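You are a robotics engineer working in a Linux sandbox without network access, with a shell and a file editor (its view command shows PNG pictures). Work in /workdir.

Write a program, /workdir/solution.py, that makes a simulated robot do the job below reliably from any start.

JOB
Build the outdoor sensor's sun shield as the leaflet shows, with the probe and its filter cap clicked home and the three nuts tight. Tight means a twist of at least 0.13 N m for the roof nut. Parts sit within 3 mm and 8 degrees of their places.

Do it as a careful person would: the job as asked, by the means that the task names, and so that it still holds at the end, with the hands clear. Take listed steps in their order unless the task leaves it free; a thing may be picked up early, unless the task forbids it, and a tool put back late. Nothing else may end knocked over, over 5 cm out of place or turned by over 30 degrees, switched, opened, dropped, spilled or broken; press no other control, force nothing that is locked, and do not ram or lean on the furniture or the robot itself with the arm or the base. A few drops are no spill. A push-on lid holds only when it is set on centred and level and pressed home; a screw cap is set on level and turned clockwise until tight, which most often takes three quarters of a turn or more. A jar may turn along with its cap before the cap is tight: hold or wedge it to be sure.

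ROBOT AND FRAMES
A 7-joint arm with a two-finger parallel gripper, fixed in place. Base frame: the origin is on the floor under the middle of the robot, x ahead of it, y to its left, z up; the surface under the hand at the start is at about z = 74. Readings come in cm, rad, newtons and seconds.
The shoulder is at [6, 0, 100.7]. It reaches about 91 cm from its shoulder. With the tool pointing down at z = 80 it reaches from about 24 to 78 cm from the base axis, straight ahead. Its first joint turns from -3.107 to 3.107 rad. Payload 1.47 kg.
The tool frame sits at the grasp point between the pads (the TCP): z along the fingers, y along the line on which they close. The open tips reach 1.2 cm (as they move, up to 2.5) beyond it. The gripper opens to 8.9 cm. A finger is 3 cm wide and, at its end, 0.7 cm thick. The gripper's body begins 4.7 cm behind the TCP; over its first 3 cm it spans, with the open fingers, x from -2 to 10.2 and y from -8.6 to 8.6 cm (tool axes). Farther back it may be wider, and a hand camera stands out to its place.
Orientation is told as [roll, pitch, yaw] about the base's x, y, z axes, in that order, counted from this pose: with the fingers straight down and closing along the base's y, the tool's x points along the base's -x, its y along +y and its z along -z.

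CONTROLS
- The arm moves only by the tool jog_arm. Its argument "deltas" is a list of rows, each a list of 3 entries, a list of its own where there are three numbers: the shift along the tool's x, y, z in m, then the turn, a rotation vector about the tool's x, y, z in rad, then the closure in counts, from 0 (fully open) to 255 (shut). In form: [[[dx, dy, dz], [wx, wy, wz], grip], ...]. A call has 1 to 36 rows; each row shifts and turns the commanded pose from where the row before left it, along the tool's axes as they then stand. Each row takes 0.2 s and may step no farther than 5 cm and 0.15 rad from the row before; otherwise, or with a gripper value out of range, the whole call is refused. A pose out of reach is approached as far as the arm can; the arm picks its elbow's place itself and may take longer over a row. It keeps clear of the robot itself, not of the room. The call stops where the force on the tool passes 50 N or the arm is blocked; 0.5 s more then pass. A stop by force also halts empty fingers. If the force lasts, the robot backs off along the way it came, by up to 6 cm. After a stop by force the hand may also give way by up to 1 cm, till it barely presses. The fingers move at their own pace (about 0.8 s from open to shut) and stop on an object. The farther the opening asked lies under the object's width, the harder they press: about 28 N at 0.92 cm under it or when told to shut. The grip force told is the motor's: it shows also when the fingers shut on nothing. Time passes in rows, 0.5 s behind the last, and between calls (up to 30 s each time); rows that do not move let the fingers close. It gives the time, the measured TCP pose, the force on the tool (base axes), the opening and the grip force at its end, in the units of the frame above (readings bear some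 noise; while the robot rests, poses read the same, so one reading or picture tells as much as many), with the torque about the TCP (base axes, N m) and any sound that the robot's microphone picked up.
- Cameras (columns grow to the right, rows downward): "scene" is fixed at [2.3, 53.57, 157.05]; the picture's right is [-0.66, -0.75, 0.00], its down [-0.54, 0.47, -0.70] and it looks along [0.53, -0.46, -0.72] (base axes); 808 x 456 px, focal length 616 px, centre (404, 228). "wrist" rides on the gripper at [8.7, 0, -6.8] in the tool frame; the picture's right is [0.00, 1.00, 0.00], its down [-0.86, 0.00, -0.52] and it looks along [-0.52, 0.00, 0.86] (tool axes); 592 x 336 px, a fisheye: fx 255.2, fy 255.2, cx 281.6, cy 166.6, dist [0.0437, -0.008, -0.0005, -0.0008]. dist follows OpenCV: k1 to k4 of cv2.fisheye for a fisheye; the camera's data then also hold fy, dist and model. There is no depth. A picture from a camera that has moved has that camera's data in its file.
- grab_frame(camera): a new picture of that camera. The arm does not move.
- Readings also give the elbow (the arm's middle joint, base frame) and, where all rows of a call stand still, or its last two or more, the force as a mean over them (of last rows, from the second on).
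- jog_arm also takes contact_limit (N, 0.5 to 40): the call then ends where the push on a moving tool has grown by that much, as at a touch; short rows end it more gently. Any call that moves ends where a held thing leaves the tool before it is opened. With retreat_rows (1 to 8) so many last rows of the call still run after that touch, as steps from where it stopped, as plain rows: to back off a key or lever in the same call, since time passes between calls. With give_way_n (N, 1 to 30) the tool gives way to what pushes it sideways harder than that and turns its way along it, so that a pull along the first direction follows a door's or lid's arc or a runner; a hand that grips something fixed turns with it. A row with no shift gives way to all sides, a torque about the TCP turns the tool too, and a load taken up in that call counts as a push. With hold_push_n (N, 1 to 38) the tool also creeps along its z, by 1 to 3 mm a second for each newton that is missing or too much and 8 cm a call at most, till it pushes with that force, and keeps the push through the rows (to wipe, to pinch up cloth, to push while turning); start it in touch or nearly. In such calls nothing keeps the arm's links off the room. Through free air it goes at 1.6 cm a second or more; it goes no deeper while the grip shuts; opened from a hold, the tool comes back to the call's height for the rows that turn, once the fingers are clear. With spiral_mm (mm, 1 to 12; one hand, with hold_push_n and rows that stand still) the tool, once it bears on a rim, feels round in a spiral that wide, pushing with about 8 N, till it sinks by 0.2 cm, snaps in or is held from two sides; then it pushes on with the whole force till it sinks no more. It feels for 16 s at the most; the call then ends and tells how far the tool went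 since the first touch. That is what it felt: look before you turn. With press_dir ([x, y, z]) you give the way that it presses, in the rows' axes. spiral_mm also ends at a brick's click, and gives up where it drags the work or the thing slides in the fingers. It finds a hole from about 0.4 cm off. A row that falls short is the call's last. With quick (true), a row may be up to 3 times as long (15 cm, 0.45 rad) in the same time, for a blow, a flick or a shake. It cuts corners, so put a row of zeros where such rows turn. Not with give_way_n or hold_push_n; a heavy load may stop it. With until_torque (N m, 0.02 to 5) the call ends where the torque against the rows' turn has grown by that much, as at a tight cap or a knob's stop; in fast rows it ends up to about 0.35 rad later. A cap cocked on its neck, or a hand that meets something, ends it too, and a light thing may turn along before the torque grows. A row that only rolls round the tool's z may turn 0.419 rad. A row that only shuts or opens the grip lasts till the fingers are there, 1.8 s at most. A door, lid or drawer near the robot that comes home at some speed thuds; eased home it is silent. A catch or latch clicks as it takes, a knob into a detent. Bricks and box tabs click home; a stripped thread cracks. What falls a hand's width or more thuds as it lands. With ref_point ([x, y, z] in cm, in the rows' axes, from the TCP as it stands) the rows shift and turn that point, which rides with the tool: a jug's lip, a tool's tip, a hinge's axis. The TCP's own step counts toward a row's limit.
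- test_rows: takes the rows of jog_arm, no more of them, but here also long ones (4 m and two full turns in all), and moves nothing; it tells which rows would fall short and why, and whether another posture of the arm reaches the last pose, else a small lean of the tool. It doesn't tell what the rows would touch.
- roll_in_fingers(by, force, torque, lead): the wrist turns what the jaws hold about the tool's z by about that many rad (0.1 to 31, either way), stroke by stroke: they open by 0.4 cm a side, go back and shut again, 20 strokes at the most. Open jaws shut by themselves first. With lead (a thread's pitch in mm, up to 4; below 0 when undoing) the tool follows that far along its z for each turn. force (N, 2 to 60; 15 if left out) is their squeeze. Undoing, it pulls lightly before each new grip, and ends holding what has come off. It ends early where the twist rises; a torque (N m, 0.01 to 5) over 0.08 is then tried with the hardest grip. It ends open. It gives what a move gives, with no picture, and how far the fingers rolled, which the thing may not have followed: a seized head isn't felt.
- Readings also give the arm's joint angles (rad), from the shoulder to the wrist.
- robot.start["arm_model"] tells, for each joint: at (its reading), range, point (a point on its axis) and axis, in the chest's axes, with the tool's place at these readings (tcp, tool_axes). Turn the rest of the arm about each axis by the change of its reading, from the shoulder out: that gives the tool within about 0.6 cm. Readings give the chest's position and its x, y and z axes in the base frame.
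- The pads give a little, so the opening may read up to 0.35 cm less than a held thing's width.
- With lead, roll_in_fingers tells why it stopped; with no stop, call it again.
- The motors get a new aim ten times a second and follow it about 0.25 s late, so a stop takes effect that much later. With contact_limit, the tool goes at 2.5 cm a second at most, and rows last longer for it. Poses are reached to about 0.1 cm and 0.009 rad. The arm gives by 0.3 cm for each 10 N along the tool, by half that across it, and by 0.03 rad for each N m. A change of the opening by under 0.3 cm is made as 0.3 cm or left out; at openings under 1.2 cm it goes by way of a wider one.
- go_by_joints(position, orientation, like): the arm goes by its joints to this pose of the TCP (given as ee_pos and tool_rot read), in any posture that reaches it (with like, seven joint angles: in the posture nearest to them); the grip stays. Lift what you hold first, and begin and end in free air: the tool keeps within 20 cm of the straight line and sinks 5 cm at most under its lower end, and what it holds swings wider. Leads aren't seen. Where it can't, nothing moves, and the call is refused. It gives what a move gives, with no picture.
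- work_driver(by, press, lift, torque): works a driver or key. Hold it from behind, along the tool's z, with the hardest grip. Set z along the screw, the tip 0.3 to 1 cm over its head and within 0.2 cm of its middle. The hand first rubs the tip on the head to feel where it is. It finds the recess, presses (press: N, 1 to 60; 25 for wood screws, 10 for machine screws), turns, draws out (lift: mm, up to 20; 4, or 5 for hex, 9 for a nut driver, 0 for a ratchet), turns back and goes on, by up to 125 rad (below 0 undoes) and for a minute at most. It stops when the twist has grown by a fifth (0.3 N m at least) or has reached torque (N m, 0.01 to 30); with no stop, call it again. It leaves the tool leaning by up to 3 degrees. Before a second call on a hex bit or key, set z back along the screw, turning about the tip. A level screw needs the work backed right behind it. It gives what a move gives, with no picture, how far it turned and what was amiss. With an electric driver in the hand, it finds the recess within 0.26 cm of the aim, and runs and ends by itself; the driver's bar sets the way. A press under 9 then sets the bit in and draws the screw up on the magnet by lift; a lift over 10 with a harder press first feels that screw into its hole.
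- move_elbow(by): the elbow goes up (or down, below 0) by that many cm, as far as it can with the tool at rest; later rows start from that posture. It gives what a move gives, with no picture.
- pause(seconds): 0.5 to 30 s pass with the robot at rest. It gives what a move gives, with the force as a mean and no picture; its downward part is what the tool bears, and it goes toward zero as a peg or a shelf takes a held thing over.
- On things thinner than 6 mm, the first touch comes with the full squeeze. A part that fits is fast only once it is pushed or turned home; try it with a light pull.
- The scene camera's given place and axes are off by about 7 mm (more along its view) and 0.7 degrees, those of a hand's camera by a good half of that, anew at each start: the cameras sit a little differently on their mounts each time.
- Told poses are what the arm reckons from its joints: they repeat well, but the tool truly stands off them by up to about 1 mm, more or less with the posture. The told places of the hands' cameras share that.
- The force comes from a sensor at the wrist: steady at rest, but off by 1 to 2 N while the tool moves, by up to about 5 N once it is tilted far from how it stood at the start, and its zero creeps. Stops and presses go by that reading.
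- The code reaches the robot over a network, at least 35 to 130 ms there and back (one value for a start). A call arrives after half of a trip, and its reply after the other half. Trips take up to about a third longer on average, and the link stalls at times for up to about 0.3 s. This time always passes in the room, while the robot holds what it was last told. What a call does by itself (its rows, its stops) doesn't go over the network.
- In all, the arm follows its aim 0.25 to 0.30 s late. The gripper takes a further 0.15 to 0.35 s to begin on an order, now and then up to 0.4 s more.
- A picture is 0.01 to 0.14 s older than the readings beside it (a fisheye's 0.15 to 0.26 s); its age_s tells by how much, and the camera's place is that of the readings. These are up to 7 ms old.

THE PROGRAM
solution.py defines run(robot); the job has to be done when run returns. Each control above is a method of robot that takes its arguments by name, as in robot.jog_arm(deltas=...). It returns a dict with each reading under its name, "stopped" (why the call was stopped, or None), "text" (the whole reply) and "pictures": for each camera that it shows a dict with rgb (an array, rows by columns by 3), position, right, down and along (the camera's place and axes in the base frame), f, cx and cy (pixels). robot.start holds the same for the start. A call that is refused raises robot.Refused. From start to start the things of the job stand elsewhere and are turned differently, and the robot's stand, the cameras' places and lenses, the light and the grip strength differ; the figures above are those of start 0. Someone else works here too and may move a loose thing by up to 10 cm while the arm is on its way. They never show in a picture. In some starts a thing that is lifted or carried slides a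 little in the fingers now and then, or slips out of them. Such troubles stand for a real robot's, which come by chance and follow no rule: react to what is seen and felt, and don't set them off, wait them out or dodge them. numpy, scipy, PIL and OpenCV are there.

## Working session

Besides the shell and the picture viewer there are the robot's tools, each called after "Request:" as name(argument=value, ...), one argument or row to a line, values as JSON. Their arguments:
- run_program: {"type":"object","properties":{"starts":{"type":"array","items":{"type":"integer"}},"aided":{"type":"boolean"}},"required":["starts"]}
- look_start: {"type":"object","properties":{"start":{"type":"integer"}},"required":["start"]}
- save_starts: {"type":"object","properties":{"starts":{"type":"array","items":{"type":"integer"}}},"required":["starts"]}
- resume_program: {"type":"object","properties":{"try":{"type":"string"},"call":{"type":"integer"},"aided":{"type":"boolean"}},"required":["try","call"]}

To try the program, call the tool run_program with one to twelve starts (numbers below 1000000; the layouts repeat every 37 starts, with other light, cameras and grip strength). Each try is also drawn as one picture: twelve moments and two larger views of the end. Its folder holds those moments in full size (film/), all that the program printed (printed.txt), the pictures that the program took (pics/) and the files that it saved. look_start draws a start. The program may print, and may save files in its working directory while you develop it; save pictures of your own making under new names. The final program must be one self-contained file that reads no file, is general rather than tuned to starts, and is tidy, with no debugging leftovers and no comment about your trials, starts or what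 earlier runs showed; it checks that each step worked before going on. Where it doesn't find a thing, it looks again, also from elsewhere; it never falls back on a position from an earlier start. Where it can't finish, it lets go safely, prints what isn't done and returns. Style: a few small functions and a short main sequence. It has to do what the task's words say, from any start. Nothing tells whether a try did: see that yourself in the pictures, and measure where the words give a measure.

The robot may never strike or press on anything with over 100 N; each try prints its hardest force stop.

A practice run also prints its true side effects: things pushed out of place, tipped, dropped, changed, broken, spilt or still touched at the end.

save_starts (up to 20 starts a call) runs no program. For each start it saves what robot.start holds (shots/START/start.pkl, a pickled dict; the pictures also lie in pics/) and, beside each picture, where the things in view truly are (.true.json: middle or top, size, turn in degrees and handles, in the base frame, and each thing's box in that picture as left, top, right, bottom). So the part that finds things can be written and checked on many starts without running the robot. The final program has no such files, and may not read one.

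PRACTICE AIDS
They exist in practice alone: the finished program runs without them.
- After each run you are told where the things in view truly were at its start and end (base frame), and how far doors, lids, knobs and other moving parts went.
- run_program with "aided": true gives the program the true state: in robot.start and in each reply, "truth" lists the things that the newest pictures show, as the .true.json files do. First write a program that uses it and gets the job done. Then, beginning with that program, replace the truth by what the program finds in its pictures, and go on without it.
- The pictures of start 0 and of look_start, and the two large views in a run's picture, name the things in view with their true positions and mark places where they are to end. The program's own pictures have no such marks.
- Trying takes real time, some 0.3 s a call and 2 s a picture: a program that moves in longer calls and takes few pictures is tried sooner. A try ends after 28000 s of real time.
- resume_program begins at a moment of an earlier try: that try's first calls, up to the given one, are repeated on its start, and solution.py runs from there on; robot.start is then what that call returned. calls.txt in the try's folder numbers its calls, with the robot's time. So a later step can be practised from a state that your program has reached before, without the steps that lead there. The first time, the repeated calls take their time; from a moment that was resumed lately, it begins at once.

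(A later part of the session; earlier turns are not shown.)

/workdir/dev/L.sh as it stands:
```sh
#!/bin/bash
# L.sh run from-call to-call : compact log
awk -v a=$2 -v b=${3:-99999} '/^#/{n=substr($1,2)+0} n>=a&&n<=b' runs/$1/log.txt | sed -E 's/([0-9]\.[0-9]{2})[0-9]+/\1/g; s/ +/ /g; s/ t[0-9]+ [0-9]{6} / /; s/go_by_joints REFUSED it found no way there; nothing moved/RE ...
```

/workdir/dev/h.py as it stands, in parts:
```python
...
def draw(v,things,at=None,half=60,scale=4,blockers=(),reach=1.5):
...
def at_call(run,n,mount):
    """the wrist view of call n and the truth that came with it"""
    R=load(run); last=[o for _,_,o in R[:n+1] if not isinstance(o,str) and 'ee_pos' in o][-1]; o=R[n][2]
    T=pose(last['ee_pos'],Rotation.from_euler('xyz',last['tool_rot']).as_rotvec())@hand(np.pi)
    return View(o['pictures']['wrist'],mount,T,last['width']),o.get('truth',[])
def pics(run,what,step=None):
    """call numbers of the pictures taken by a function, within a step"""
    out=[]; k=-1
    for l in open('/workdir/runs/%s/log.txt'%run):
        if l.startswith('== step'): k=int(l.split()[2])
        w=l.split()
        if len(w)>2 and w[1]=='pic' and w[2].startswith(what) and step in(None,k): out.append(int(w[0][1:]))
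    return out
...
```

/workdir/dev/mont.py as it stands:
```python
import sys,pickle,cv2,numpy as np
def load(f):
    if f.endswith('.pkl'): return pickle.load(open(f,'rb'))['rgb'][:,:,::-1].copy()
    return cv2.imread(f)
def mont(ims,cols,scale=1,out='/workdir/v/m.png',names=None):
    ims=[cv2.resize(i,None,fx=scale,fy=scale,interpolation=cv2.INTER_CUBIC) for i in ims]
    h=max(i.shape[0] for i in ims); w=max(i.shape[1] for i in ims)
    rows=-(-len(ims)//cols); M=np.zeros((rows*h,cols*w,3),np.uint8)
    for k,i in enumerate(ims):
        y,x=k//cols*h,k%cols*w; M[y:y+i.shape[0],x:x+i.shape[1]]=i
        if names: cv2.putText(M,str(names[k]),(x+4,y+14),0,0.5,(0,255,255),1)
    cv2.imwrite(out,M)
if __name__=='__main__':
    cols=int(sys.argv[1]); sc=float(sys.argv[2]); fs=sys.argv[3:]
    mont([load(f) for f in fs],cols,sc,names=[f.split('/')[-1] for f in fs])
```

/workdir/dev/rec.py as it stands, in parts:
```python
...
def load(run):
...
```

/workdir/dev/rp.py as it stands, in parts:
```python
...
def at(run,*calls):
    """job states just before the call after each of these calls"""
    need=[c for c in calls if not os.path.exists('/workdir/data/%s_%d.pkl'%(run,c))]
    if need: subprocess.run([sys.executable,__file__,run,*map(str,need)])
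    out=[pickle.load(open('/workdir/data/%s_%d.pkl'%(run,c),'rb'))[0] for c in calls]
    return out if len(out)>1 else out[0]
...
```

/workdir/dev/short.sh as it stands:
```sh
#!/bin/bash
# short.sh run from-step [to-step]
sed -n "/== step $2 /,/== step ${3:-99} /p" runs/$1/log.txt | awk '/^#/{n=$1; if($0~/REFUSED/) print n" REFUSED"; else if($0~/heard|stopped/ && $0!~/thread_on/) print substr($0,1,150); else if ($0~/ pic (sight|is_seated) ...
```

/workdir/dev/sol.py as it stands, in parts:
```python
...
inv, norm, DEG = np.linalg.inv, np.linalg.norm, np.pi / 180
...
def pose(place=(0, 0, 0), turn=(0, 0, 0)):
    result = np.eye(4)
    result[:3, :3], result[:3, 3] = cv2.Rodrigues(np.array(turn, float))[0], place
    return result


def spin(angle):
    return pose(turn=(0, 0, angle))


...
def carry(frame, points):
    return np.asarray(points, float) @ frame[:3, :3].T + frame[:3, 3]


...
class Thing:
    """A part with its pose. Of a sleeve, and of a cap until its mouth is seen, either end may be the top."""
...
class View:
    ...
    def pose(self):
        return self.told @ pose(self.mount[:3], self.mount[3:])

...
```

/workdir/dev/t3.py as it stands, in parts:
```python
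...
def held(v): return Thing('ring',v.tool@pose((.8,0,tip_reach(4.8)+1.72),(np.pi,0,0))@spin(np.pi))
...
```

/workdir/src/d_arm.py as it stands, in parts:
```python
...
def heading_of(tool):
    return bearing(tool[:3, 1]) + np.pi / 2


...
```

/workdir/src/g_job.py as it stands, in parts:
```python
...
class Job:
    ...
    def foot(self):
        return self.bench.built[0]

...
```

```bash
cd /workdir; dev/L.sh 020_start15 38 75 | cut -c1-150; dev/L.sh 020_start28 44 66 | cut -c1-150; grep -n "thud\|heard" runs/020_start{15,28}/log.txt | head -5 | cut -c1-200
```

```text
 > held False 0.44 [-0.06 -0.01 -0. ] 0.01 0.42 [-0.06 -0.01 -0. ] 0.01
 > foot 0.81 [ 57.02 -10.05 74.99] [ 0.07 -0. -0.07] [-0.01 -0.1 0. ]
#39 jog approach<thread_on<fit_part [55.09,-9.88,96.42] F [0.9,0.5,-0.3] w 1.41 
#40 jog approach<thread_on<fit_part [55.01,-9.94,83.87] F [0.9,0.5,0.0] w 1.41 
 > held False 0.44 [ 0.04 0.02 -0. ] 0.0 0.44 [ 0.04 0.02 -0. ] 0.01
 > foot 0.45 [ 56.97 -10.06 74.96] [-0.05 -0.01 -0.03] [-0.02 0.08 -0.2 ]
#42 jog creep<thread_on<fit_part [55.08,-9.98,83.32] F [1.1,0.7,-0.5] w 1.41 
#43 jog creep<thread_on<fit_part [55.0,-9.96,83.14] F [0.9,0.5,-0.2] w 1.41 
#44 jog creep<thread_on<fit_part [54.99,-9.84,82.87] F [1.1,0.3,-0.4] w 1.41 
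#45 jog creep<thread_on<fit_part [54.94,-9.95,82.89] F [0.9,0.6,-0.2] w 1.41 
#46 jog creep<thread_on<fit_part [54.94,-9.94,82.89] F [0.9,0.6,0.1] w 1.41 
#47 jog enters<thread_on [54.96,-9.96,82.48] F [0.2,0.8,2.3] w 1.41 STOP 9
#48 jog press<enters<thread_on [54.96,-9.99,82.43] F [-0.3,0.9,5.2] w 1.41 
#49 jog press<enters<thread_on [54.97,-9.97,82.35] F [-1.4,0.9,7.9] w 1.41 
#50 jog press<enters<thread_on [55.01,-9.93,82.17] F [-1.3,1.1,9.6] w 1.41 
#51 jog press<enters<thread_on [55.04,-9.97,82.16] F [0.0,1.5,11.0] w 1.41 
#52 jog press<enters<thread_on [55.06,-9.94,82.12] F [0.7,1.6,13.7] w 1.41 
#53 jog press<enters<thread_on [55.11,-9.95,82.15] F [3.0,1.2,2.2] w 1.41 
 > feel True [ 0.13 -0.01 -0.44]
#54 jog press<click_home<fit_part [55.09,-9.95,82.15] F [1.7,1.5,5.6] w 1.41 
#55 jog press<click_home<fit_part [55.1,-9.96,82.14] F [-0.9,2.1,9.9] w 1.41 
#56 jog press<click_home<fit_part [55.17,-9.96,82.11] F [-0.4,1.9,12.7] w 1.41 
#57 jog press<click_home<fit_part [55.23,-9.97,82.1] F [0.5,1.9,15.3] w 1.41 
#58 jog press<click_home<fit_part [55.19,-9.96,82.06] F [2.8,1.7,17.4] w 1.41 
#59 jog press<click_home<fit_part [55.21,-9.97,82.03] F [2.5,2.1,20.2] w 1.41 
#60 jog press<click_home<fit_part [55.18,-9.94,81.99] F [3.9,1.4,23.0] w 1.41 
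#61 jog press<click_home<fit_part [55.12,-9.95,81.99] F [3.3,1.7,2.0] w 1.41 
 > pressed 0 [ 0.16 -0.02 0.41]
#62 jog grip<click_home [54.98,-10.04,81.9] F [0.9,0.4,-0.2] w 1.96 
#63 jog click_home<fit_part [55.01,-9.98,86.06] F [0.9,0.7,-0.2] w 1.96 
#64 jog creep<click_home<fit_part [55.4,-10.02,85.87] F [0.7,0.5,-0.2] w 1.96 
#65 jog creep<click_home<fit_part [55.36,-10.11,85.56] F [0.8,0.5,-0.4] w 1.96 
#66 jog creep<click_home<fit_part [55.37,-10.01,85.35] F [1.1,0.6,-0.3] w 1.96 
#67 jog creep<click_home<fit_part [55.4,-10.07,85.42] F [1.0,0.7,-0.2] w 1.96 
#68 jog creep<click_home<fit_part [55.43,-10.09,85.36] F [1.0,0.7,-0.2] w 1.96 
#69 jog grip<click_home [55.42,-10.08,85.37] F [0.9,0.8,-0.2] w 0.0 
#70 jog press<click_home<fit_part [55.4,-10.09,85.13] F [0.8,0.7,-0.4] w 0.0 
#71 jog press<click_home<fit_part [55.38,-10.07,84.92] F [0.9,0.8,-0.1] w 0.0 
#72 jog press<click_home<fit_part [55.44,-10.1,84.71] F [0.8,0.7,0.1] w 0.0 
#73 jog press<click_home<fit_part [55.43,-10.08,84.47] F [0.6,0.3,-0.3] w 0.0 
#74 jog press<click_home<fit_part [55.43,-10.01,84.32] F [0.6,0.5,0.3] w 0.0 
#75 jog press<click_home<fit_part [55.37,-10.12,84.04] F [0.5,0.6,0.6] w 0.0 
#44 jog creep<thread_on<fit_part [59.54,-6.1,83.41] F [0.9,-0.5,0.7] w 1.4 
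#45 jog creep<thread_on<fit_part [59.68,-6.12,83.01] F [0.6,-0.5,0.7] w 1.4 
#46 jog creep<thread_on<fit_part [59.55,-6.11,82.8] F [0.3,-0.5,0.9] w 1.4 
#47 jog creep<thread_on<fit_part [59.52,-6.12,82.85] F [1.0,-0.2,1.0] w 1.4 
#48 jog creep<thread_on<fit_part [59.62,-6.15,82.74] F [0.7,-0.3,1.3] w 1.4 
#49 jog enters<thread_on [59.59,-6.13,82.37] F [-0.4,-0.1,3.1] w 1.4 STOP 8
#50 jog press<enters<thread_on [59.58,-6.13,82.32] F [-1.0,-0.3,7.0] w 1.4 
#51 jog press<enters<thread_on [59.6,-6.16,82.24] F [-1.8,-0.2,8.8] w 1.4 
#52 jog press<enters<thread_on [59.66,-6.13,82.14] F [-0.2,-0.3,10.1] w 1.4 
#53 jog press<enters<thread_on [59.67,-6.16,82.08] F [-1.0,-0.1,11.9] w 1.4 
#54 jog press<enters<thread_on [59.7,-6.15,82.06] F [0.9,0.4,12.8] w 1.4 
#55 jog press<enters<thread_on [59.67,-6.09,82.0] F [2.8,0.4,15.4] w 1.4 
#56 jog press<enters<thread_on [59.7,-6.12,82.01] F [2.7,-0.6,3.3] w 1.4 
 > feel True [ 0.13 -0. -0.52]
#57 jog press<click_home<fit_part [59.68,-6.12,82.01] F [1.6,-0.5,6.5] w 1.4 
#58 jog press<click_home<fit_part [59.68,-6.12,82.0] F [-0.1,-0.7,10.3] w 1.4 
#59 jog press<click_home<fit_part [59.73,-6.14,81.99] F [-0.7,0.3,12.9] w 1.4 
#60 jog press<click_home<fit_part [59.77,-6.14,81.97] F [-2.1,-0.1,15.8] w 1.4 
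#61 jog press<click_home<fit_part [59.82,-6.12,81.98] F [1.0,0.7,18.0] w 1.4 
#62 jog press<click_home<fit_part [59.8,-6.13,81.96] F [0.8,-0.3,20.3] w 1.4 
#63 jog press<click_home<fit_part [59.82,-6.13,81.95] F [2.1,-0.8,22.8] w 1.4 
#64 jog press<click_home<fit_part [59.83,-6.13,81.92] F [4.8,0.1,24.9] w 1.4 
#65 jog press<click_home<fit_part [59.78,-6.12,81.95] F [4.7,-0.1,2.8] w 1.4 
 > pressed 0 [ 0.26 -0.02 0.44]
#66 jog grip<click_home [59.77,-6.13,81.91] F [0.5,0.2,0.6] w 1.96 
runs/020_start15/log.txt:265:#216 jog press<click_home<fit_part t357 032336 [54.48, -9.95, 80.73] F [2.0, 1.9, 18.6] w 1.36  {'heard': 'snap'}
runs/020_start15/log.txt:391:#308 jog press<click_home<fit_part t487 033139 [57.72, -8.68, 86.69] F [0.3, 1.3, 22.7] w 0.0  {'heard': 'snap'}
runs/020_start28/log.txt:230:#189 jog press<click_home<fit_part t330 032156 [62.67, -4.1, 80.93] F [0.7, -1.0, 11.7] w 1.36  {'heard': 'snap'}
runs/020_start28/log.txt:324:#261 jog press<click_home<fit_part t433 032838 [62.25, -4.76, 86.73] F [1.4, 1.3, 25.1] w 0.0  {'heard': 'snap'}
```

```bash
cd /workdir; cat dev/t16.py | head -40; cat > dev/t33.py <<'E'
"""probe / cap insertions: depth vs force"""
import re,glob,sys,ast
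kind=sys.argv[1]
for f in sorted(glob.glob('/workdir/runs/%s*/log.txt'%sys.argv[2])):
    cur=None; seq=[]; rim=None
    for l in open(f):
        if l.startswith('== step'): cur=l.split()[3]
        if cur!=kind: continue
        m=re.match(r'#(\d+) jog (\S+) t\d+ \d+ (\[.*?\]) F (\[.*?\]) w (\S+)(.*)',l)
        if m:
            n,who,p,F,w,rest=m.groups(); p=ast.literal_eval(p); F=ast.literal_eval(F)
            if who.startswith('creep<thread'): F0=F; seq=[]
            elif who.startswith(('enters','press')): seq.append((p,[a-b for a,b in zip(F,F0)],'!' if 'snap' in rest else '',int(n)))
        if '> feel' in l:
            d=[float(x) for x in re.search(r'\[(.*)\]',l).group(1).split()]; ref=[a-b for a,b in zip(seq[-1][0],d)]
            print(f.split('/')[3][9:].ljust(3),'#%d'%seq[0][3],l.split()[2][0],'xy %.2f %.2f'%(seq[0][0][0]-ref[0],seq[0][0][1]-ref[1]),' '.join('%.2f/%.0f%s'%(p[2]-ref[2],F[2],s) for p,F,s,_ in seq),end=' | '); seq=[]
            if 'False' in l: print()
        if '> pressed' in l: print(' '.join('%.2f/%.0f%s'%(p[2]-ref[2],F[2],s) for p,F,s,_ in seq)); seq=[]
        if '> ledge' in l: print('        ledge',l.split()[2],' '.join('%.0f%s'%(F[2],s) for p,F,s,_ in seq)); seq=[]
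E
python3 dev/t33.py probe 020; python3 dev/t33.py cap 020
```

```text
from h import *
import re
for run in sorted(glob.glob('/workdir/runs/%s*'%sys.argv[1])):
    run=run.split('/')[-1]; R=load(run); L=open('runs/%s/log.txt'%run).read().split('\n'); step=-1; seq=[]
    for l in L:
        if l.startswith('== step'): step=int(l.split()[2])
        if step>1: break
        m=re.match(r'#(\d+) jog (thread_on|press|grip<let_go|grip<click_home)',l)
        if m:
            o=R[int(m[1])][2]; T=pose(o['ee_pos'],Rotation.from_euler('xyz',o['tool_rot']).as_rotvec())@hand(np.pi); F=np.array(o['ft_force'])
            if m[2]=='thread_on':
                T0=T; h=spin(heading_of(T)); F0=np.array(R[int(m[1])-1][2]['ft_force']); print('\n%s st%d #%s h%.0f l%.0f J6 %.1f:'%(run[9:],step,m[1],heading_of(T)/DEG,np.arcsin(T[2,0])/DEG,o['joint angles'][5]),end='')
            if m[2].startswith('grip'): print(' |',end=''); continue
            d=h[:3,:3].T@(T-T0)[:3,3]*100; f=h[:3,:3].T@(F-F0)
            if f[2]>1 or o.get('heard'): print(' (%.0f %.0f %.0f;%.0f %.0f)%s'%(*d,f[0],f[2],'SNAP' if o.get('heard') else ''),end='')
        if '> feel' in l or '> pressed' in l or '> placed' in l or '> ledge' in l: print(' '+re.sub(r' +',' ',l.strip()[2:])[:45],end='')
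0   #49 T xy -0.02 0.01 -0.23/2 -0.28/6 -0.34/8 -0.50/10 -0.53/13 -0.53/3 | -0.54/6 -0.54/10 -0.57/13 -0.60/16 -0.64/18 -0.68/20 -1.09/18! -1.11/3
15  #47 T xy -0.02 -0.02 -0.11/2 -0.16/5 -0.24/8 -0.42/10 -0.43/11 -0.47/14 -0.44/2 | -0.44/6 -0.45/10 -0.48/13 -0.49/15 -0.53/17 -0.56/20 -0.60/23 -0.60/2
        ledge 0 -0 -0 0 -0 0 0 -0
        ledge 0 -0 -0 -0 -0 -0 -0 -0
15  #207 T xy 0.07 -0.03 -0.45/5 | -0.53/8 -0.64/9 -0.74/10 -0.74/13 -0.79/17 -0.86/20 -0.89/22 -0.95/24 -1.45/19! -1.49/6
16  #48 T xy 0.03 0.04 -0.19/2 -0.27/5 -0.34/8 -0.39/9 -0.54/12 -0.58/14 -0.55/4 | -0.56/8 -0.57/10 -0.56/13 -0.60/15 -0.62/16 -0.66/19 -0.68/21 -0.69/23 -1.10/21! -1.13/3
17  #54 T xy 0.02 0.00 -0.31/2 -0.35/6 -0.49/7 -0.54/10 -0.62/14 -0.62/3 | -0.62/7 -0.62/11 -0.63/15 -1.07/11! -1.05/3
18  #46 T xy 0.00 0.00 -0.25/2 -0.28/6 -0.39/8 -0.52/10 -0.59/14 -0.57/3 | -0.58/6 -0.58/10 -0.60/14 -0.64/16 -0.68/19 -0.73/22 -1.05/19! -1.05/2
27  #53 T xy 0.03 -0.04 -0.30/3 -0.35/6 -0.50/6 -0.53/8 -0.57/12 -0.64/14 -0.62/2 | -0.62/6 -0.63/10 -0.64/12 -0.70/15 -1.07/13! -1.08/4
28  #49 T xy 0.02 -0.01 -0.16/2 -0.21/6 -0.29/8 -0.39/9 -0.45/11 -0.47/12 -0.53/14 -0.52/2 | -0.52/5 -0.53/9 -0.54/12 -0.56/14 -0.55/17 -0.57/19 -0.58/22 -0.61/24 -0.58/1
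        ledge 0 -0 -0 0 1 0 -1 0 -0
        ledge 0 -1 -0 -0 -0 -0 -0 -0
28  #183 T xy 0.06 0.07 -0.45/5 | -0.59/8 -0.66/9 -0.80/11 -0.82/15 -0.86/18 -1.27/13! -1.27/3
29  #61 T xy -0.02 -0.02 -0.42/6 | -0.53/8 -0.58/11 -1.00/8! -1.02/6
7   #53 T xy -0.03 0.08 -0.38/2 -0.39/5 -0.56/7 -0.61/9 -0.65/13 -0.64/1 | -0.64/4 -0.65/8 -0.66/13 -0.72/16 -1.10/13! -1.10/0
8   #49 T xy -0.07 -0.01 -0.41/5 | -0.51/9 -0.58/11 -0.99/7! -1.00/6
0   #129 T xy -0.01 0.01 -0.67/0 | -0.93/0 -1.12/-0 -1.18/4 -1.19/8 -1.20/12 -1.23/15 -1.24/18 -1.25/22 -1.19/3 -1.18/1
        ledge 1 0 0 0 3 7 11 14 19 21 25! 1
15  #281 T xy 0.03 0.04 -0.74/0 | -0.95/0 -1.11/1 -1.13/4 -1.14/9 -1.17/12 -1.19/15 -1.19/19 -1.22/22 -1.17/1
        ledge 1 0 0 0 2 7 10 14 18 20 23! 0
17  #246 T xy -0.02 -0.02 -0.78/0 | -1.01/0 -1.16/2 -1.17/4 -1.19/7 -1.21/9 -1.21/14 -1.22/17 -1.30/19! -1.30/-2
18  #102 F xy 0.10 -0.05 -0.12/1 -0.12/5 -0.15/8 -0.16/9 -0.25/12 -0.30/-0 | 
18  #112 T xy 0.04 -0.06 -0.63/0 | -0.90/0 -0.99/3 -1.07/6 -1.18/7 -1.25/11 -1.28/14 -1.30/17 -1.42/18! -1.42/3 -1.41/1
28  #232 T xy -0.01 -0.01 -0.75/0 | -0.96/0 -1.16/1 -1.20/5 -1.22/8 -1.21/12 -1.22/14 -1.23/17 -1.38/19 -1.60/19 -1.57/2
        ledge 1 1 0 1 3 7 10 13 16 22 23 26! 2
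7   #151 T xy 0.06 0.11 -0.70/0 | -0.91/-0 -1.03/1 -1.04/5 -1.07/9 -1.07/12 -1.09/15 -1.10/18 -1.11/21 -1.06/1
        ledge 1 -0 0 0 2 6 9 12 16 19 21 24 27! 1
8   #113 T xy -0.04 -0.04 -0.74/0 | -0.95/0 -1.10/1 -1.12/4 -1.17/10 -1.18/12 -1.19/15 -1.20/18 -1.21/21 -1.16/1
        ledge 1 0 0 0 3 6 10 12 16 18 22 24 26! 1
```

```bash
cd /workdir; cat > dev/t34.py <<'E'
"""probe vs socket at the last sight: estimate and truth"""
from h import *
import rp
np.set_printoptions(precision=2)
ims=[]
for s in (0,15,16,17,18,27,28,29,7,8):
    run='020_start%d'%s; n=pics(run,'sight',0)[1]; job=rp.at(run,n); arm=job.arm
    v,truth=at_call(run,n,arm.mount); P=Thing('probe',arm.pose@arm.held.pose); T={t['name']:t for t in truth}
    p,f=T.get('sensor probe'),T.get('shield foot'); H=spin(heading_of(arm.pose))[:3,:3].T
    print(s,n,'head %.0f'%(heading_of(arm.pose)/DEG),'probe err',H@(carry(P.pose,(0,0,3.1))-p['centre']) if p else None,p and p['tilt'],'axis',H@P.axis,'foot err',(H@(job.foot.pose[:3,3]-f['centre']))[:2],'held',arm.held.pose[:3,3])
    ims.append(draw(v,[P,job.foot],at=carry(P.pose,(0,0,0)),half=45,scale=4))
mont([ims[k] for k in range(len(ims))],5) if 0 else cv2.imwrite('v/m.png',np.vstack([np.hstack(ims[:5]),np.hstack(ims[5:])]))
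E
time python3 dev/t34.py
```

```text
0 43 head 0 probe err [-0.12 -0.02  0.01] 0 axis [0. 0. 1.] foot err [-0.05  0.02] held [-2.99  0.01  3.93]
15 41 head -0 probe err [-0.09 -0.16  0.04] 1 axis [0. 0. 1.] foot err [-0.03 -0.06] held [-2.99  0.11  4.06]
16 42 head -45 probe err [-0.02 -0.11 -0.03] 0 axis [0. 0. 1.] foot err [-0.04 -0.06] held [-3.04  0.04  4.11]
17 48 head 240 probe err [-0.19  0.02  0.02] 0 axis [0. 0. 1.] foot err [-0.18  0.  ] held [-3.05  0.02  4.05]
18 41 head -0 probe err [ 0.03 -0.   -0.02] 1 axis [-0.  0.  1.] foot err [0.14 0.03] held [-3.09 -0.04  3.97]
27 48 head -0 probe err [0.08 0.05 0.  ] 0 axis [-0. -0.  1.] foot err [0.06 0.09] held [-3.09 -0.03  4.04]
28 43 head -1 probe err [-0.01 -0.1   0.05] 1 axis [ 0. -0.  1.] foot err [ 0.11 -0.01] held [-2.97  0.06  3.97]
29 55 head 0 probe err [ 0.04 -0.14 -0.  ] 1 axis [ 0. -0.  1.] foot err [ 0.04 -0.09] held [-3.06  0.13  4.  ]
7 47 head 240 probe err [ 0.03  0.09 -0.01] 0 axis [ 0. -0.  1.] foot err [-0.01  0.15] held [-3.02 -0.01  3.99]
8 43 head 0 probe err [ 0.1  -0.   -0.06] 0 axis [-0. -0.  1.] foot err [ 0.1  -0.01] held [-3.03  0.    3.94]
real	0m51.530s
user	0m49.871s
sys	0m3.709s
```

View /workdir/v/m.png

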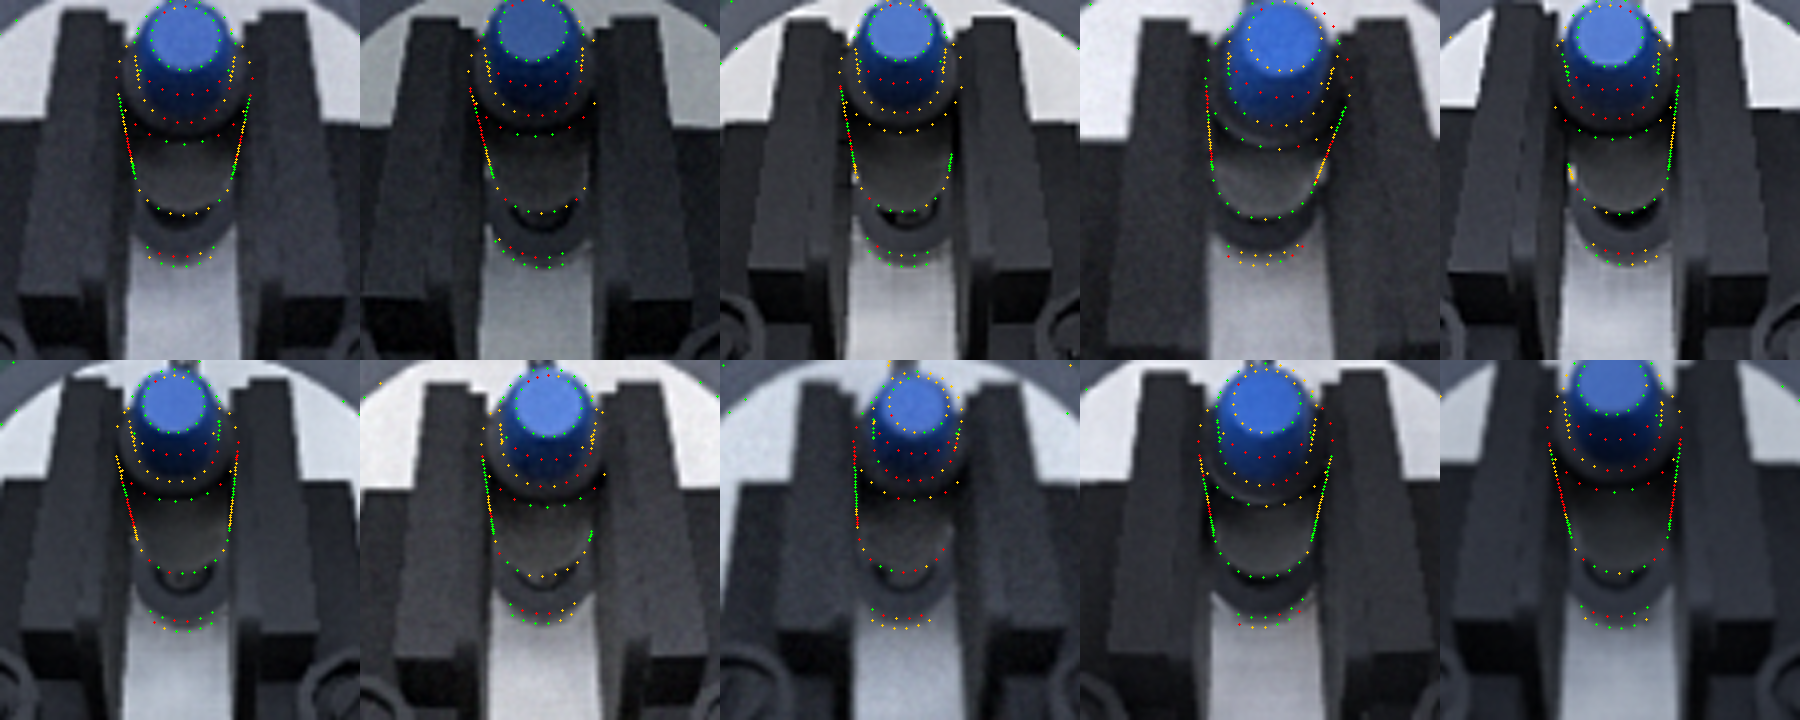

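```bash
cd /workdir; for f in runs/01[4-7]*/log.txt; do awk -v f=$f '/^== step/{s=$3} s==0&&/> (ledge|pressed|placed|feel)|!!/{gsub(/ +/," "); o=o"|"substr($0,3,34)} END{if(o)print substr(f,6,11),substr(o,1,420)}' $f; done; python3 dev/t16.py 017 2>&1 | grep 'st0' | cut -c1-330 | head -30
```

```text
017_start0/ | feel False [-0.03 0.03 -0.18] [-0| feel False [ 0.16 -0.01 -0.16] [-| feel False [-0.15 -0.04 -0.05] [-| feel False [ 0.11 0.01 -0.17] [ 1| feel True [-0.1 -0.17 -0.72] [-0.| pressed 0 [-0.29 -0.06 0.24]| ledge 0 [ 0.01 -0.09 -1.47] 0.0| ledge 0 [-0.06 -0.03 -1.47] 0.0| placed probe 0.26 [ 0.03 0.01 -0.|! probe: it is not in its place; l
017_start1/ | feel False [-0.03 -0.01 -0.26] [-| pressed 0 [ 0.22 -0.02 0.21]| ledge 0 [-0.02 0. -1.47] 0.0| ledge 0 [ 0.05 -0.1 -1.49] 0.0| placed probe 0.22 [ 0.02 0.02 -0.|! probe: it is not in its place; l| feel False [ 0.02 -0.02 -0.36] [-| pressed 1 [ 0.11 -0.02 -0.2 ]| placed probe 0.66 [ 0.02 0.04 -0.
017_start15 |! probe: it cannot be brought to i| feel False [ 0.05 0. -0.35] [-0.1| pressed 1 [ 0.04 -0.01 -0.18]| placed probe 0.73 [-0.01 -0.02 0.
017_start16 |! probe: it does not keep still; l| feel False [-0.07 -0. -0.18] [-0.| feel False [ 0.09 -0.09 -0.22] [-| feel True [-0.06 0.01 -0.31] [-1.| pressed 0 [ 0.3 -0.35 -0.28]| ledge 0 [ 0.02 0.01 -1.45] 0.0| ledge 0 [-0.05 0.04 -1.42] 0.0| placed probe 0.29 [0.02 0.06 0.76|! probe: it is not in its place; l|! probe: it cannot be brought to i|! probe: it cannot be brought to i| feel False [-0.01 0.06 -0.25] [0.| pressed 1
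017_start17 | feel False [-0.04 0.02 -0.17] [0.| feel False [ 0.15 0.06 -0.36] [ 0| pressed 0 [0.25 0.03 0.5 ]| ledge 0 [ 0.01 0.07 -1.46] 0.0| ledge 0 [-0.05 -0.04 -1.37] 0.0| placed probe 0.17 [ 0.02 -0. -0.6|! probe: it is not in its place; l| feel False [ 0.05 0.01 -0.29] [ 0| pressed 1 [ 0.05 -0.04 0.13]| placed probe 0.61 [-0.05 0. 0.67]
017_start18 |! probe: it cannot be brought to i| feel False [ 0.06 0.04 -0.15] [-0| feel False [ 0.02 -0.13 -0.21] [-| feel False [0.06 0.12 0. ] [0. 0.| feel False [ 0.09 -0.05 -0.19] [-| feel False [-0.07 0.01 -0.21] [ 0| feel False [-0.05 -0.21 -0.22] [-| feel False [ 0.25 0.22 -0.03] [-0| feel False [-0.07 -0.2 -0.26] [-0| pressed 1 [ 0.03 -0.16 -0.09]| placed probe 0.79 [-0.05 -0.03 0.
017_start27 |! probe: it cannot be brought to i
017_start29 | feel True [-0.01 0.03 -0.39] [-2.| pressed 0 [ 0.33 0.03 -0.4 ]| ledge 0 [-0.04 -0.04 -1.44] 0.0| ledge 0 [ 0.04 -0.08 -1.45] 0.0| placed probe 0.21 [ 0.03 -0.01 -0|! probe: it is not in its place; l| feel False [-0.03 -0.1 -0.51] [0.| pressed 1 [-0.01 -0.08 -0.07]| placed probe 0.59 [-0.02 -0.06 -0
017_start33 |! probe: it cannot be brought to i
017_start7/ |! probe: it cannot be brought to i| feel True [ 0.02 -0.09 -0.43] [-2| pressed 0 [ 0.67 -0.08 -0.2 ]| ledge 0 [-0.02 -0.03 -1.4 ] 0.0| ledge 0 [ 0.02 0.01 -1.46] 0.0| placed probe 0.17 [ 0.03 0. -0.88|! probe: it is not in its place; l|! probe: there is no way to it; lo|! probe: there is no way to it; lo|! probe: the fingers cannot get at|! probe: there is no way to it; lo|! probe: it is not where it was; l| feel Tr
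017_start8/ |! probe: it cannot be brought to i| feel True [ 0.04 -0.04 -0.45] [-0| pressed 1 [ 0.16 -0.03 -0.13]| placed probe 0.64 [-0.05 -0.04 0.
017_start9/ |! probe: it cannot be brought to i| feel True [ 0.05 -0. -0.43] [-1.7| pressed 1 [0.18 0.03 0. ]| placed probe 0.75 [-0.06 -0.02 0.
0 st0 #49 h-1 l60 J6 -1.1: (0 0 0;-0 3) feel False [-0.03 0.03 -0.18] [-0.2 -0.1 2.7]
0 st0 #50 h-1 l60 J6 -1.1:
0 st0 #55 h-1 l60 J6 -1.2: (0 0 0;-1 3) feel False [ 0.16 -0.01 -0.16] [-0.6 -0.1 2.7
0 st0 #56 h-1 l60 J6 -1.1:
0 st0 #62 h-1 l60 J6 -1.2: feel False [-0.15 -0.04 -0.05] [-0.9 -0.4 1. 
0 st0 #63 h-1 l60 J6 -1.1:
0 st0 #67 h-1 l61 J6 -1.2: (0 0 0;1 2) feel False [ 0.11 0.01 -0.17] [ 1.3 -1.2 1.7]
0 st0 #68 h-1 l59 J6 -1.1:
0 st0 #75 h-1 l72 J6 -1.5: feel True [-0.1 -0.17 -0.72] [-0.4 0.5 0.7] (-1 -0 -2;-1 4) (-5 -2 -4;-3 10) (-5 -1 -6;-5 14) (-7 -1 -8;-5 18) (-10 -1 -10;-7 23) pressed 0 [-0.29 -0.06 0.24] | | ledge 0 [ 0.01 -0.09 -1.47] 0.0 | | ledge 0 [-0.06 -0.03 -1.47] 0.0 | placed probe 0.26 [ 0.03 0.01 -0.89]Traceback (most recent call last):
```

```bash
cd /workdir; sed -n 700,756p runs/020_start17/log.txt | grep -v ' pic ' | sed -E 's/ +/ /g' | cut -c1-140 | tail -42; echo; sed -n 170,196p runs/020_start18/log.txt | sed -E 's/ +/ /g' | cut -c1-150;  echo; sed -n 240,286p runs/020_start18/log.txt | grep -v ' pic '| sed -E 's/ +/ /g' | cut -c1-140 | tail -22
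```

```text
#523 jog creep<thread_on<fit_part t864 035948 [60.75, -15.18, 94.05] F [0.0, -0.8, -0.4] w 1.26 
#524 jog creep<thread_on<fit_part t866 035952 [60.67, -15.15, 94.29] F [0.1, -1.0, -0.3] w 1.26 
#525 jog let_down<enters t868 040008 [60.7, -15.16, 93.38] F [-0.2, -1.2, 0.3] w 1.26 
#526 jog let_down<enters t870 040030 [60.72, -15.16, 91.34] F [-0.2, -0.7, 0.5] w 1.26 
 > feel True [-0. 0.03 -2.6 ]
#527 jog grip<fit_part t872 040049 [60.71, -15.16, 91.37] F [0.2, -1.0, 0.4] w 1.85 
#528 jog is_seated<fit_part t875 040059 [60.67, -15.16, 97.41] F [0.0, -0.3, 0.1] w 1.85 
 > foot 0.49 [ 57. -15.1 74.9] [-0.03 0.01 -0.05] [-0.02 0.02 -0.58]
 > placed sleeve 0.68 [ 0.01 0.02 -0.01]
 T [('d foot', [57.0, -15.0, 82.9], 0), ('sleeve', [60.2, -15.0, 88.9], 0)]
#530 jog run<<module> t876 040104 [60.65, -15.15, 97.36] F [0.0, -1.0, 0.1] w 1.85 
== step 10 sleeve cpu 111
#531 go_ travel<view_of<find<hover t878 040112 [44.9, -17.15, 91.85] F [0.5, -0.3, 0.5] w 1.85 
#532 jog travel<view_of<find t882 040122 [44.96, -17.13, 85.83] F [0.2, -0.5, 0.1] w 1.85 
#534 go_ travel<view_of<find<hover t885 040135 [47.96, -18.36, 88.82] F [0.2, -0.7, 0.0] w 1.85 
#535 jog travel<view_of<find t887 040141 [47.92, -18.34, 85.84] F [-0.1, -0.4, 0.4] w 1.85 
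 > refit sleeve [ 46.11 -18.55 74.91] 0.71 1.0
 > grasp 1.25 0 True 180.0
#537 jog grip<hover t891 040158 [47.92, -18.33, 85.84] F [0.0, -0.4, 0.5] w 2.74 
#538 go_ travel<hover<pick<build t892 040202 [45.27, -18.53, 80.69] F [-0.1, -0.5, 0.1] w 2.74 
 > refit sleeve [ 46.16 -18.56 74.91] 0.85 1.0
 > grasp 1.28 0 True 180.0
#540 go_ travel<hover<pick<build t897 040223 [44.86, -18.62, 80.55] F [0.3, -0.3, -0.4] w 2.74 
 > refit sleeve [ 46.09 -18.52 74.91] 0.83 1.0
 > grasp 1.24 0 True 180.0
#542 go_ travel<hover<pick<build t902 040241 [45.28, -18.5, 80.71] F [0.3, -0.7, 0.2] w 2.74 
 > refit sleeve [ 46.22 -18.52 74.92] 0.85 1.0
 > grasp 1.31 0 True 180.0
#544 go_ travel<hover<pick<build t905 040256 [44.93, -18.55, 80.52] F [0.3, -0.3, 0.4] w 2.74 
 > refit sleeve [ 46.12 -18.52 74.92] 0.81 1.0
 > grasp 1.26 0 True 180.0
#546 go_ travel<hover<pick<build t910 040314 [45.3, -18.55, 80.76] F [0.2, -0.7, 0.2] w 2.74 
 > refit sleeve [ 46.26 -18.5 74.92] 0.82 1.0
 > grasp 1.34 0 True 180.0
#548 go_ travel<hover<pick<build t914 040333 [44.89, -18.5, 80.49] F [0.0, -0.5, 0.0] w 2.74 
 > refit sleeve [ 46.05 -18.48 74.92] 0.83 1.0
 > grasp 1.21 0 True 180.0
#550 go_ travel<hover<pick<build t917 040348 [45.27, -18.48, 80.7] F [0.5, -0.4, 0.3] w 2.74 
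 > refit sleeve [ 46.22 -18.53 74.92] 0.83 0.98
 !! sleeve: the hand does not get over it; looking again
#552 jog travel<view_of t920 040357 [45.22, -18.47, 86.73] F [0.2, -0.7, 0.2] w 2.74 
#553 go_ travel<view_of<survey<take_stock t923 040409 [59.91, -17.75, 108.52] F [-0.1, -0.4, 0.2] w 2.74 

 > placed cap 0.77 [ 0.01 -0. 0.1 ]
 T [('d foot', [57.0, -10.0, 82.9], 0), ('er cap', [57.0, -10.0, 83.1], 0)]
#126 jog run<<module> t206 031739 [54.82, -10.11, 89.23] F [-0.9, -0.6, 0.8] w 2.15 
== step 2 ring cpu 36
#127 jog travel<view_of t207 031744 [54.91, -10.11, 95.27] F [-1.0, -0.6, 0.7] w 2.15 
#128 go_ travel<view_of<find<hover t210 031750 [53.45, -29.41, 93.09] F [-0.7, -0.3, 0.6] w 2.15 
#129 jog travel<view_of<find t212 031754 [53.43, -29.35, 89.99] F [-0.7, -0.2, 0.3] w 2.15 
#130 pic view_of<find<hover<pick
 > refit ring [ 54.09 -29.97 76.27] 0.84 -0.94
 > grasp 0.46 0 False -69.17
#131 jog grip<hover t214 031800 [53.45, -29.36, 90.04] F [-0.7, -0.1, 0.4] w 6.44 
#132 go_ travel<hover<pick<build t215 031806 [53.77, -29.28, 82.45] F [-0.6, -0.1, 0.3] w 6.47 
#133 pic hover<pick<build<run
 > refit ring [ 54.08 -29.93 76.3 ] 0.79 -0.85
 > grasp 0.46 0 False -69.08
#134 jog pick<build<run t217 031812 [53.8, -29.19, 79.85] F [-0.7, 0.0, 0.4] w 6.44 
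#135 jog creep<pick<build t218 031815 [53.75, -29.18, 79.5] F [-0.8, 0.0, 0.1] w 6.44 
#136 jog creep<pick<build t219 031818 [53.77, -29.19, 79.36] F [-1.6, 0.2, 2.2] w 6.47 
#137 jog creep<pick<build t220 031821 [54.01, -29.12, 79.2] F [-0.7, 0.7, 5.6] w 6.53 
#138 jog creep<pick<build t221 031825 [53.93, -29.18, 79.22] F [0.3, 1.2, 7.5] w 6.57 
#139 jog creep<pick<build t222 031828 [53.94, -29.17, 79.19] F [1.4, 1.9, 10.1] w 6.6 
#140 jog grip<pick t224 031834 [53.72, -29.57, 79.8] F [-5.6, 0.8, 21.2] w 0.0 
#141 jog grip<pick t226 031842 [53.75, -29.56, 79.75] F [-0.7, -0.4, 0.4] w 6.47 
#142 jog pick<build t227 031845 [53.43, -29.2, 82.48] F [-0.6, -0.3, 0.4] w 6.47 
 !! ring: the fingers did not close on it; looking again
#143 go_ travel<view_of<survey<take_stock t228 031849 [59.97, -12.71, 105.53] F [-1.0, -0.2, 0.4] w 6.47 
#144 pic view_of<survey<take_stock<build

#190 go_ travel<hover<pick<build t308 032240 [53.51, 10.59, 82.43] F [-0.9, 0.2, 0.6] w 6.4 
 > refit ring [53.94 10.08 76.26] 0.76 -0.77
 > grasp 0.48 0 False 73.93
#192 go_ travel<hover<pick<build t311 032250 [53.69, 9.28, 82.45] F [-0.6, 0.1, 0.3] w 6.4 
 > refit ring [54. 9.95 76.27] 0.75 -0.83
 > grasp 0.48 0 False -46.21
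#194 go_ travel<hover<pick<build t315 032301 [53.42, 10.49, 82.47] F [-0.6, -0.2, 0.4] w 6.4 
 > refit ring [54.02 10.07 76.26] 0.77 -0.76
 > grasp 0.48 0 False 73.96
#196 go_ travel<hover<pick<build t319 032311 [53.78, 9.31, 82.46] F [-0.7, 0.1, 0.3] w 6.4 
 > refit ring [54.01 9.97 76.25] 0.78 -0.82
 > grasp 0.48 0 False -46.1
#198 go_ travel<hover<pick<build t322 032321 [53.48, 10.59, 82.47] F [-0.8, -0.2, 0.3] w 6.4 
 > refit ring [54.02 10.06 76.22] 0.76 -0.77
 > grasp 0.48 0 False 73.99
#200 go_ travel<hover<pick<build t326 032333 [53.79, 9.28, 82.46] F [-0.7, -0.1, 0.2] w 6.4 
 > refit ring [54.03 9.97 76.25] 0.78 -0.83
 > grasp 0.48 0 False -46.17
#202 go_ travel<hover<pick<build t330 032344 [53.47, 10.58, 82.45] F [-0.7, 0.0, 0.3] w 6.4 
 > refit ring [54.05 10.06 76.26] 0.76 -0.76
 !! ring: the hand does not get over it; looking again
#204 go_ travel<view_of<survey<take_stock t334 032358 [69.09, -4.11, 105.5] F [-0.7, -0.2, 0.3] w 6.4 
```

```bash
cd /workdir; sed -n 196,232p runs/020_start18/log.txt | grep '>\|!!' | grep -v '^#' | sed -E 's/ +/ /g' | cut -c1-140 | head; python3 - <<'E'
import sys; sys.path.insert(0,'dev')
from rec import load
R=load('020_start18')
for n in range(128,165):
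    o=R[n][2]
    if not isinstance(o,str) and R[n][0]=='grab_frame': print(n,[t['centre'] for t in o.get('truth',[]) if 'ring' in t['name'] and t['centre'][1]<-20 and t['centre'][0]<62])
E
grep -n '== step\|!!' runs/020_start8/log.txt | cut -c1-60 | tr '\n' ' '; dev/short.sh 020_start8 4 6 | cut -c1-260 | head -70
```

```text
 > stock [57.15 -9.96 76.45] -0.11
 > refit ring [ 55.3 -27.76 76.3 ] 0.83 -0.94
 > grasp 0.54 0 False 51.65
 > refit ring [ 55.2 -27.88 76.27] 0.76 -0.77
 > grasp 0.53 0 False 51.41
 > held False 0.75 [ 0.05 -0.03 0.01] 0.36 0.75 [ 0.05 -0.03 0.01] 0.38
 > place 0.67 -59.91
 > held False 0.66 [-0.11 0.03 -0.01] 0.17 0.66 [-0.11 0.03 -0.01] 0.19
130 [[54.0, -30.0, 76.2], [54.0, -43.7, 76.2]]
133 [[55.4, -27.9, 76.2], [54.0, -43.7, 76.2]]
144 [[55.2, -27.8, 76.2], [54.0, -43.7, 76.2]]
146 [[55.2, -27.8, 76.2], [54.0, -43.7, 76.2]]
148 [[55.2, -27.8, 76.2], [54.0, -43.7, 76.2]]
150 [[55.2, -27.8, 76.2], [54.0, -43.7, 76.2]]
152 [[55.2, -27.8, 76.2], [54.0, -43.7, 76.2]]
154 [[55.2, -27.8, 76.2], [54.0, -43.7, 76.2]]
156 [[55.2, -27.8, 76.2], [54.0, -43.7, 76.2]]
158 [[55.2, -27.8, 76.2], [54.0, -43.7, 76.2]]
21:== step 0 probe cpu 27 77:== step 1 cap cpu 30 198:== step 2 ring cpu 35 428:   !! ring: it does not go on; looking again 491:== step 3 ring cpu 57 535:== step 4 ring cpu 59 580:== step 5 ring cpu 61 621:== step 6 ring cpu 63 660:== step 7 ring cpu 64 700:== step 8 shut louvre cpu 66 769:== step 9 sleeve cpu 69 821:== step 10 sleeve cpu 77 867:== step 11 sleeve cpu 80 == step 4 ring cpu 59
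 > held False 0.73 [-0.06 0.04 -0.04] 0.06 0.73 [-0.06 0.04 -0.04] 0.06
 > place 0.63 -55.5
#446 > held False 0.62 [0.01 -0.03 0.03] 0.35 0.62 [0.01 -0.03 0.03] 0.38
 > foot 0.75 [56.7 -11.41 74.92] [-0.13 -0.07 0.03] [0.33 -0.04 -1.35]
f   [0.06 -0.01 -8.44]
#457 > foot 0.54 [56.71 -11.36 74.81] [0.01 0.06 -0.11] [-0.31 -0.17 -1.93]
 > placed ring 0.63 [0.13 0. -0.1]
 T [('d foot', [57.0, -11.4, 82.9], 0), ('e ring', [56.9, -11.4, 79.6], 0), ('e ring', [57.0, -11.4, 81.2], 0), ('e ring', [57.0, -11.3, 78.0], 0)]
== step 5 ring cpu 61
 > held False 0.68 [-0.02 -0.08 -0.07] 0.66 0.68 [-0.02 -0.08 -0.07] 0.7
 > place 0.64 -58.02
#476 > held False 0.61 [0.04 0.05 0.01] 0.27 0.61 [0.04 0.05 0.02] 0.3
 > foot 0.73 [56.73 -11.4 74.86] [0.02 -0.04 0.05] [0.12 -0.03 1.05]
f   [0.07 0.03 -8.48]
#487 > foot 0.7 [56.81 -11.45 74.9] [0.08 -0.05 0.04] [0.06 0.18 0.53]
 > placed ring 0.67 [-0.01 0.02 -0.04]
 T [('e ring', [56.8, -11.4, 79.6], 0), ('e ring', [56.9, -11.4, 82.8], 0), ('e ring', [56.9, -11.4, 81.2], 0), ('e ring', [56.9, -11.3, 78.0], 0)]
== step 6 ring cpu 63
```

```bash
cd /workdir; dev/short.sh 020_start8 2 4 | cut -c1-400 | head -50; for s in 0 15 18 7 28 17 8; do echo -n "$s: "; awk '/^== step/{if(s!="")printf "%s:%d ",s,n; s=$3; n=0} /> feel/{n++} END{printf "%s:%d\n",s,n}' runs/020_start$s/log.txt; done; grep -c thud runs/020*/log.txt | tr '\n' ' '
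```

```text
== step 2 ring cpu 35
 > held False 0.7 [-0.06 0.07 0.01] 0.42 0.7 [-0.06 0.08 0.] 0.44
 > place 0.66 -61.52
#165 > held False 0.63 [-0.04 -0. 0.03] 0.22 0.62 [-0.04 -0. 0.03] 0.24
 > foot 0.46 [56.96 -11.23 74.91] [-0.01 0.06 -0.07] [-0.01 -0.02 -3.15]
#172 jog let_down<enters t277 032014 [56.68, -10.61, 94.75] F [0.2, 0.1, 0.1] w 4.88 STOP 8
f   [-0.03 -0.08 -0.13]
#183 jog let_down<enters t290 032110 [56.87, -10.65, 94.79] F [0.1, -0.1, 0.4] w 4.88 STOP 7
f   [0.16 -0.1 -0.09]
#194 jog let_down<enters t302 032210 [56.69, -10.46, 94.8] F [0.0, -0.2, 0.1] w 4.88 STOP 8
f   [-0.01 0.08 -0.07]
#205 jog let_down<enters t315 032308 [56.86, -10.53, 94.79] F [0.1, 0.0, 0.4] w 4.88 STOP 8
f   [0.18 0.02 -0.07]
#215 jog let_down<enters t327 032408 [56.66, -10.6, 94.78] F [0.0, -0.2, 0.3] w 4.88 STOP 8
f   [-0.06 -0.08 -0.1]
 > place 0.69 -64.61
#224 > held False 0.62 [0.03 0.01 -0.01] 0.53 0.62 [0.03 0.01 -0.01] 0.58
 > foot 0.46 [57.05 -11.23 74.89] [0.09 -0. -0.03] [-0.05 -0.05 0.05]
#229 jog let_down<enters t344 032542 [56.8, -10.57, 94.82] F [0.1, 0.1, 0.2] w 4.88 STOP 7
f   [0.07 -0.06 -0.04]
#240 jog let_down<enters t357 032644 [56.98, -10.64, 94.71] F [-0.3, 0.4, 0.4] w 4.88 STOP 8
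f   [0.22 -0.08 -0.14]
#251 jog let_down<enters t370 032744 [56.57, -10.45, 94.8] F [0.1, 0.1, 0.4] w 4.88 STOP 7
f   [-0.21 0.1 -0.05]
#262 jog let_down<enters t383 032846 [56.9, -10.32, 94.75] F [0.2, 0.4, 0.4] w 4.88 STOP 7
f   [0.13 0.29 -0.18]
#273 jog let_down<enters t395 032943 [56.71, -10.89, 94.8] F [-0.1, 0.6, 0.1] w 4.88 STOP 7
f   [-0.05 -0.31 -0.02]
 > place 0.68 -64.27
#281 > held False 0.59 [0.02 -0.02 0.] 0.06 0.59 [0.02 -0.02 0.] 0.06
 > foot 0.47 [56.96 -11.44 75.03] [-0.09 -0.21 0.14] [0.01 -0.04 -0.46]
#288 jog let_down<enters t414 033110 [56.7, -10.77, 94.8] F [-0.1, 0.3, -0.2] w 4.88 STOP 8
f   [0.08 -0.06 -0.19]
#297 jog let_down<enters t425 033210 [56.79, -11.07, 94.78] F [0.1, -0.1, 0.1] w 4.88 STOP 9
f   [0.19 -0.36 -0.22]
#308 jog let_down<enters t438 033322 [56.45, -10.45, 94.81] F [0.1, 0.1, 0.1] w 4.88 STOP 8
f   [-0.18 0.25 -0.18]
#319 jog let_down<enters t452 033434 [57.0, -10.75, 94.54] F [0.7, -0.5, 0.2] w 4.88 STOP 9
#323 jog let_down<enters t456 033459 [56.91, -10.8, 93.51] F [0.5, -0.7, 0.2] w 4.88 STOP 4
#325 jog let_down<enters t459 033520 [56.95, -10.82, 93.49] F [-1.5, -1.7, 0.3] w 4.88 STOP 3
#327 jog let_down<enters t461 033546 [56.96, -10.82, 93.49] F [-0.2, -1.0, 0.1] w 4.88 STOP 3
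#329 jog let_down<enters t463 033612 [56.99, -10.81, 93.5] F [-1.9, -1.7, 0.1] w 4.88 STOP 3
#331 jog let_down<enters t465 033635 [57.02, -10.83, 93.48] F [-3.7, -0.2, 1.2] w 4.88 STOP 3
#333 jog let_down<enters t467 033659 [57.02, -10.83, 93.46] F [-0.5, -0.7, -0.4] w 4.88 STOP 3
#335 jog let_down<enters t470 033726 [57.02, -10.84, 93.47] F [-3.6, 0.1, 1.1] w 4.88 STOP 3
f   [0.42 -0.17 -1.48]
#343 jog let_down<enters t480 033840 [56.39, -10.94, 94.7] F [-0.1, 0.4, 0.3] w 4.88 STOP 6
f   [-0.23 -0.2 -0.27]
 !! ring: it does not go on; looking again
 > put [54.85 -29.13 76.32] [0. -0. 1.] 60.0 1.28
0: 0:1 1:1 2:1 3:1 4:1 5:1 6:1 7:6 8:1 9:1 10:1 11:1 12:1
15: 0:2 1:1 2:1 3:1 4:1 5:1 6:1 7:1 8:1 9:1 10:1 11:1 12:1
18: 0:1 1:2 2:1 3:1 4:1 5:1 6:1 7:1 8:1 9:1 10:1 11:1 12:1
7: 0:1 1:1 2:1 3:1 4:1 5:1 6:1 7:1 8:1 9:1 10:1 11:2 12:1
28: 0:2 1:1 2:1 3:1 4:1 5:1 6:1 7:1 8:1 9:1 10:1 11:1 12:1
17: 0:1 1:1 2:1 3:1 4:1 5:1 6:1 7:1 8:1 9:1 10:1 11:0
8: 0:1 1:1 2:16 3:1 4:1 5:1 6:1 7:1 8:1 9:1 10:1 11:1
runs/020_start0/log.txt:0 runs/020_start13/log.txt:0 runs/020_start15/log.txt:0 runs/020_start16/log.txt:0 runs/020_start17/log.txt:0 runs/020_start18/log.txt:0 runs/020_start27/log.txt:0 runs/020_start28/log.txt:0 runs/020_start29/log.txt:0 runs/020_start33/log.txt:0 runs/020_start7/log.txt:0 runs/020_start8/log.txt:0 
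```

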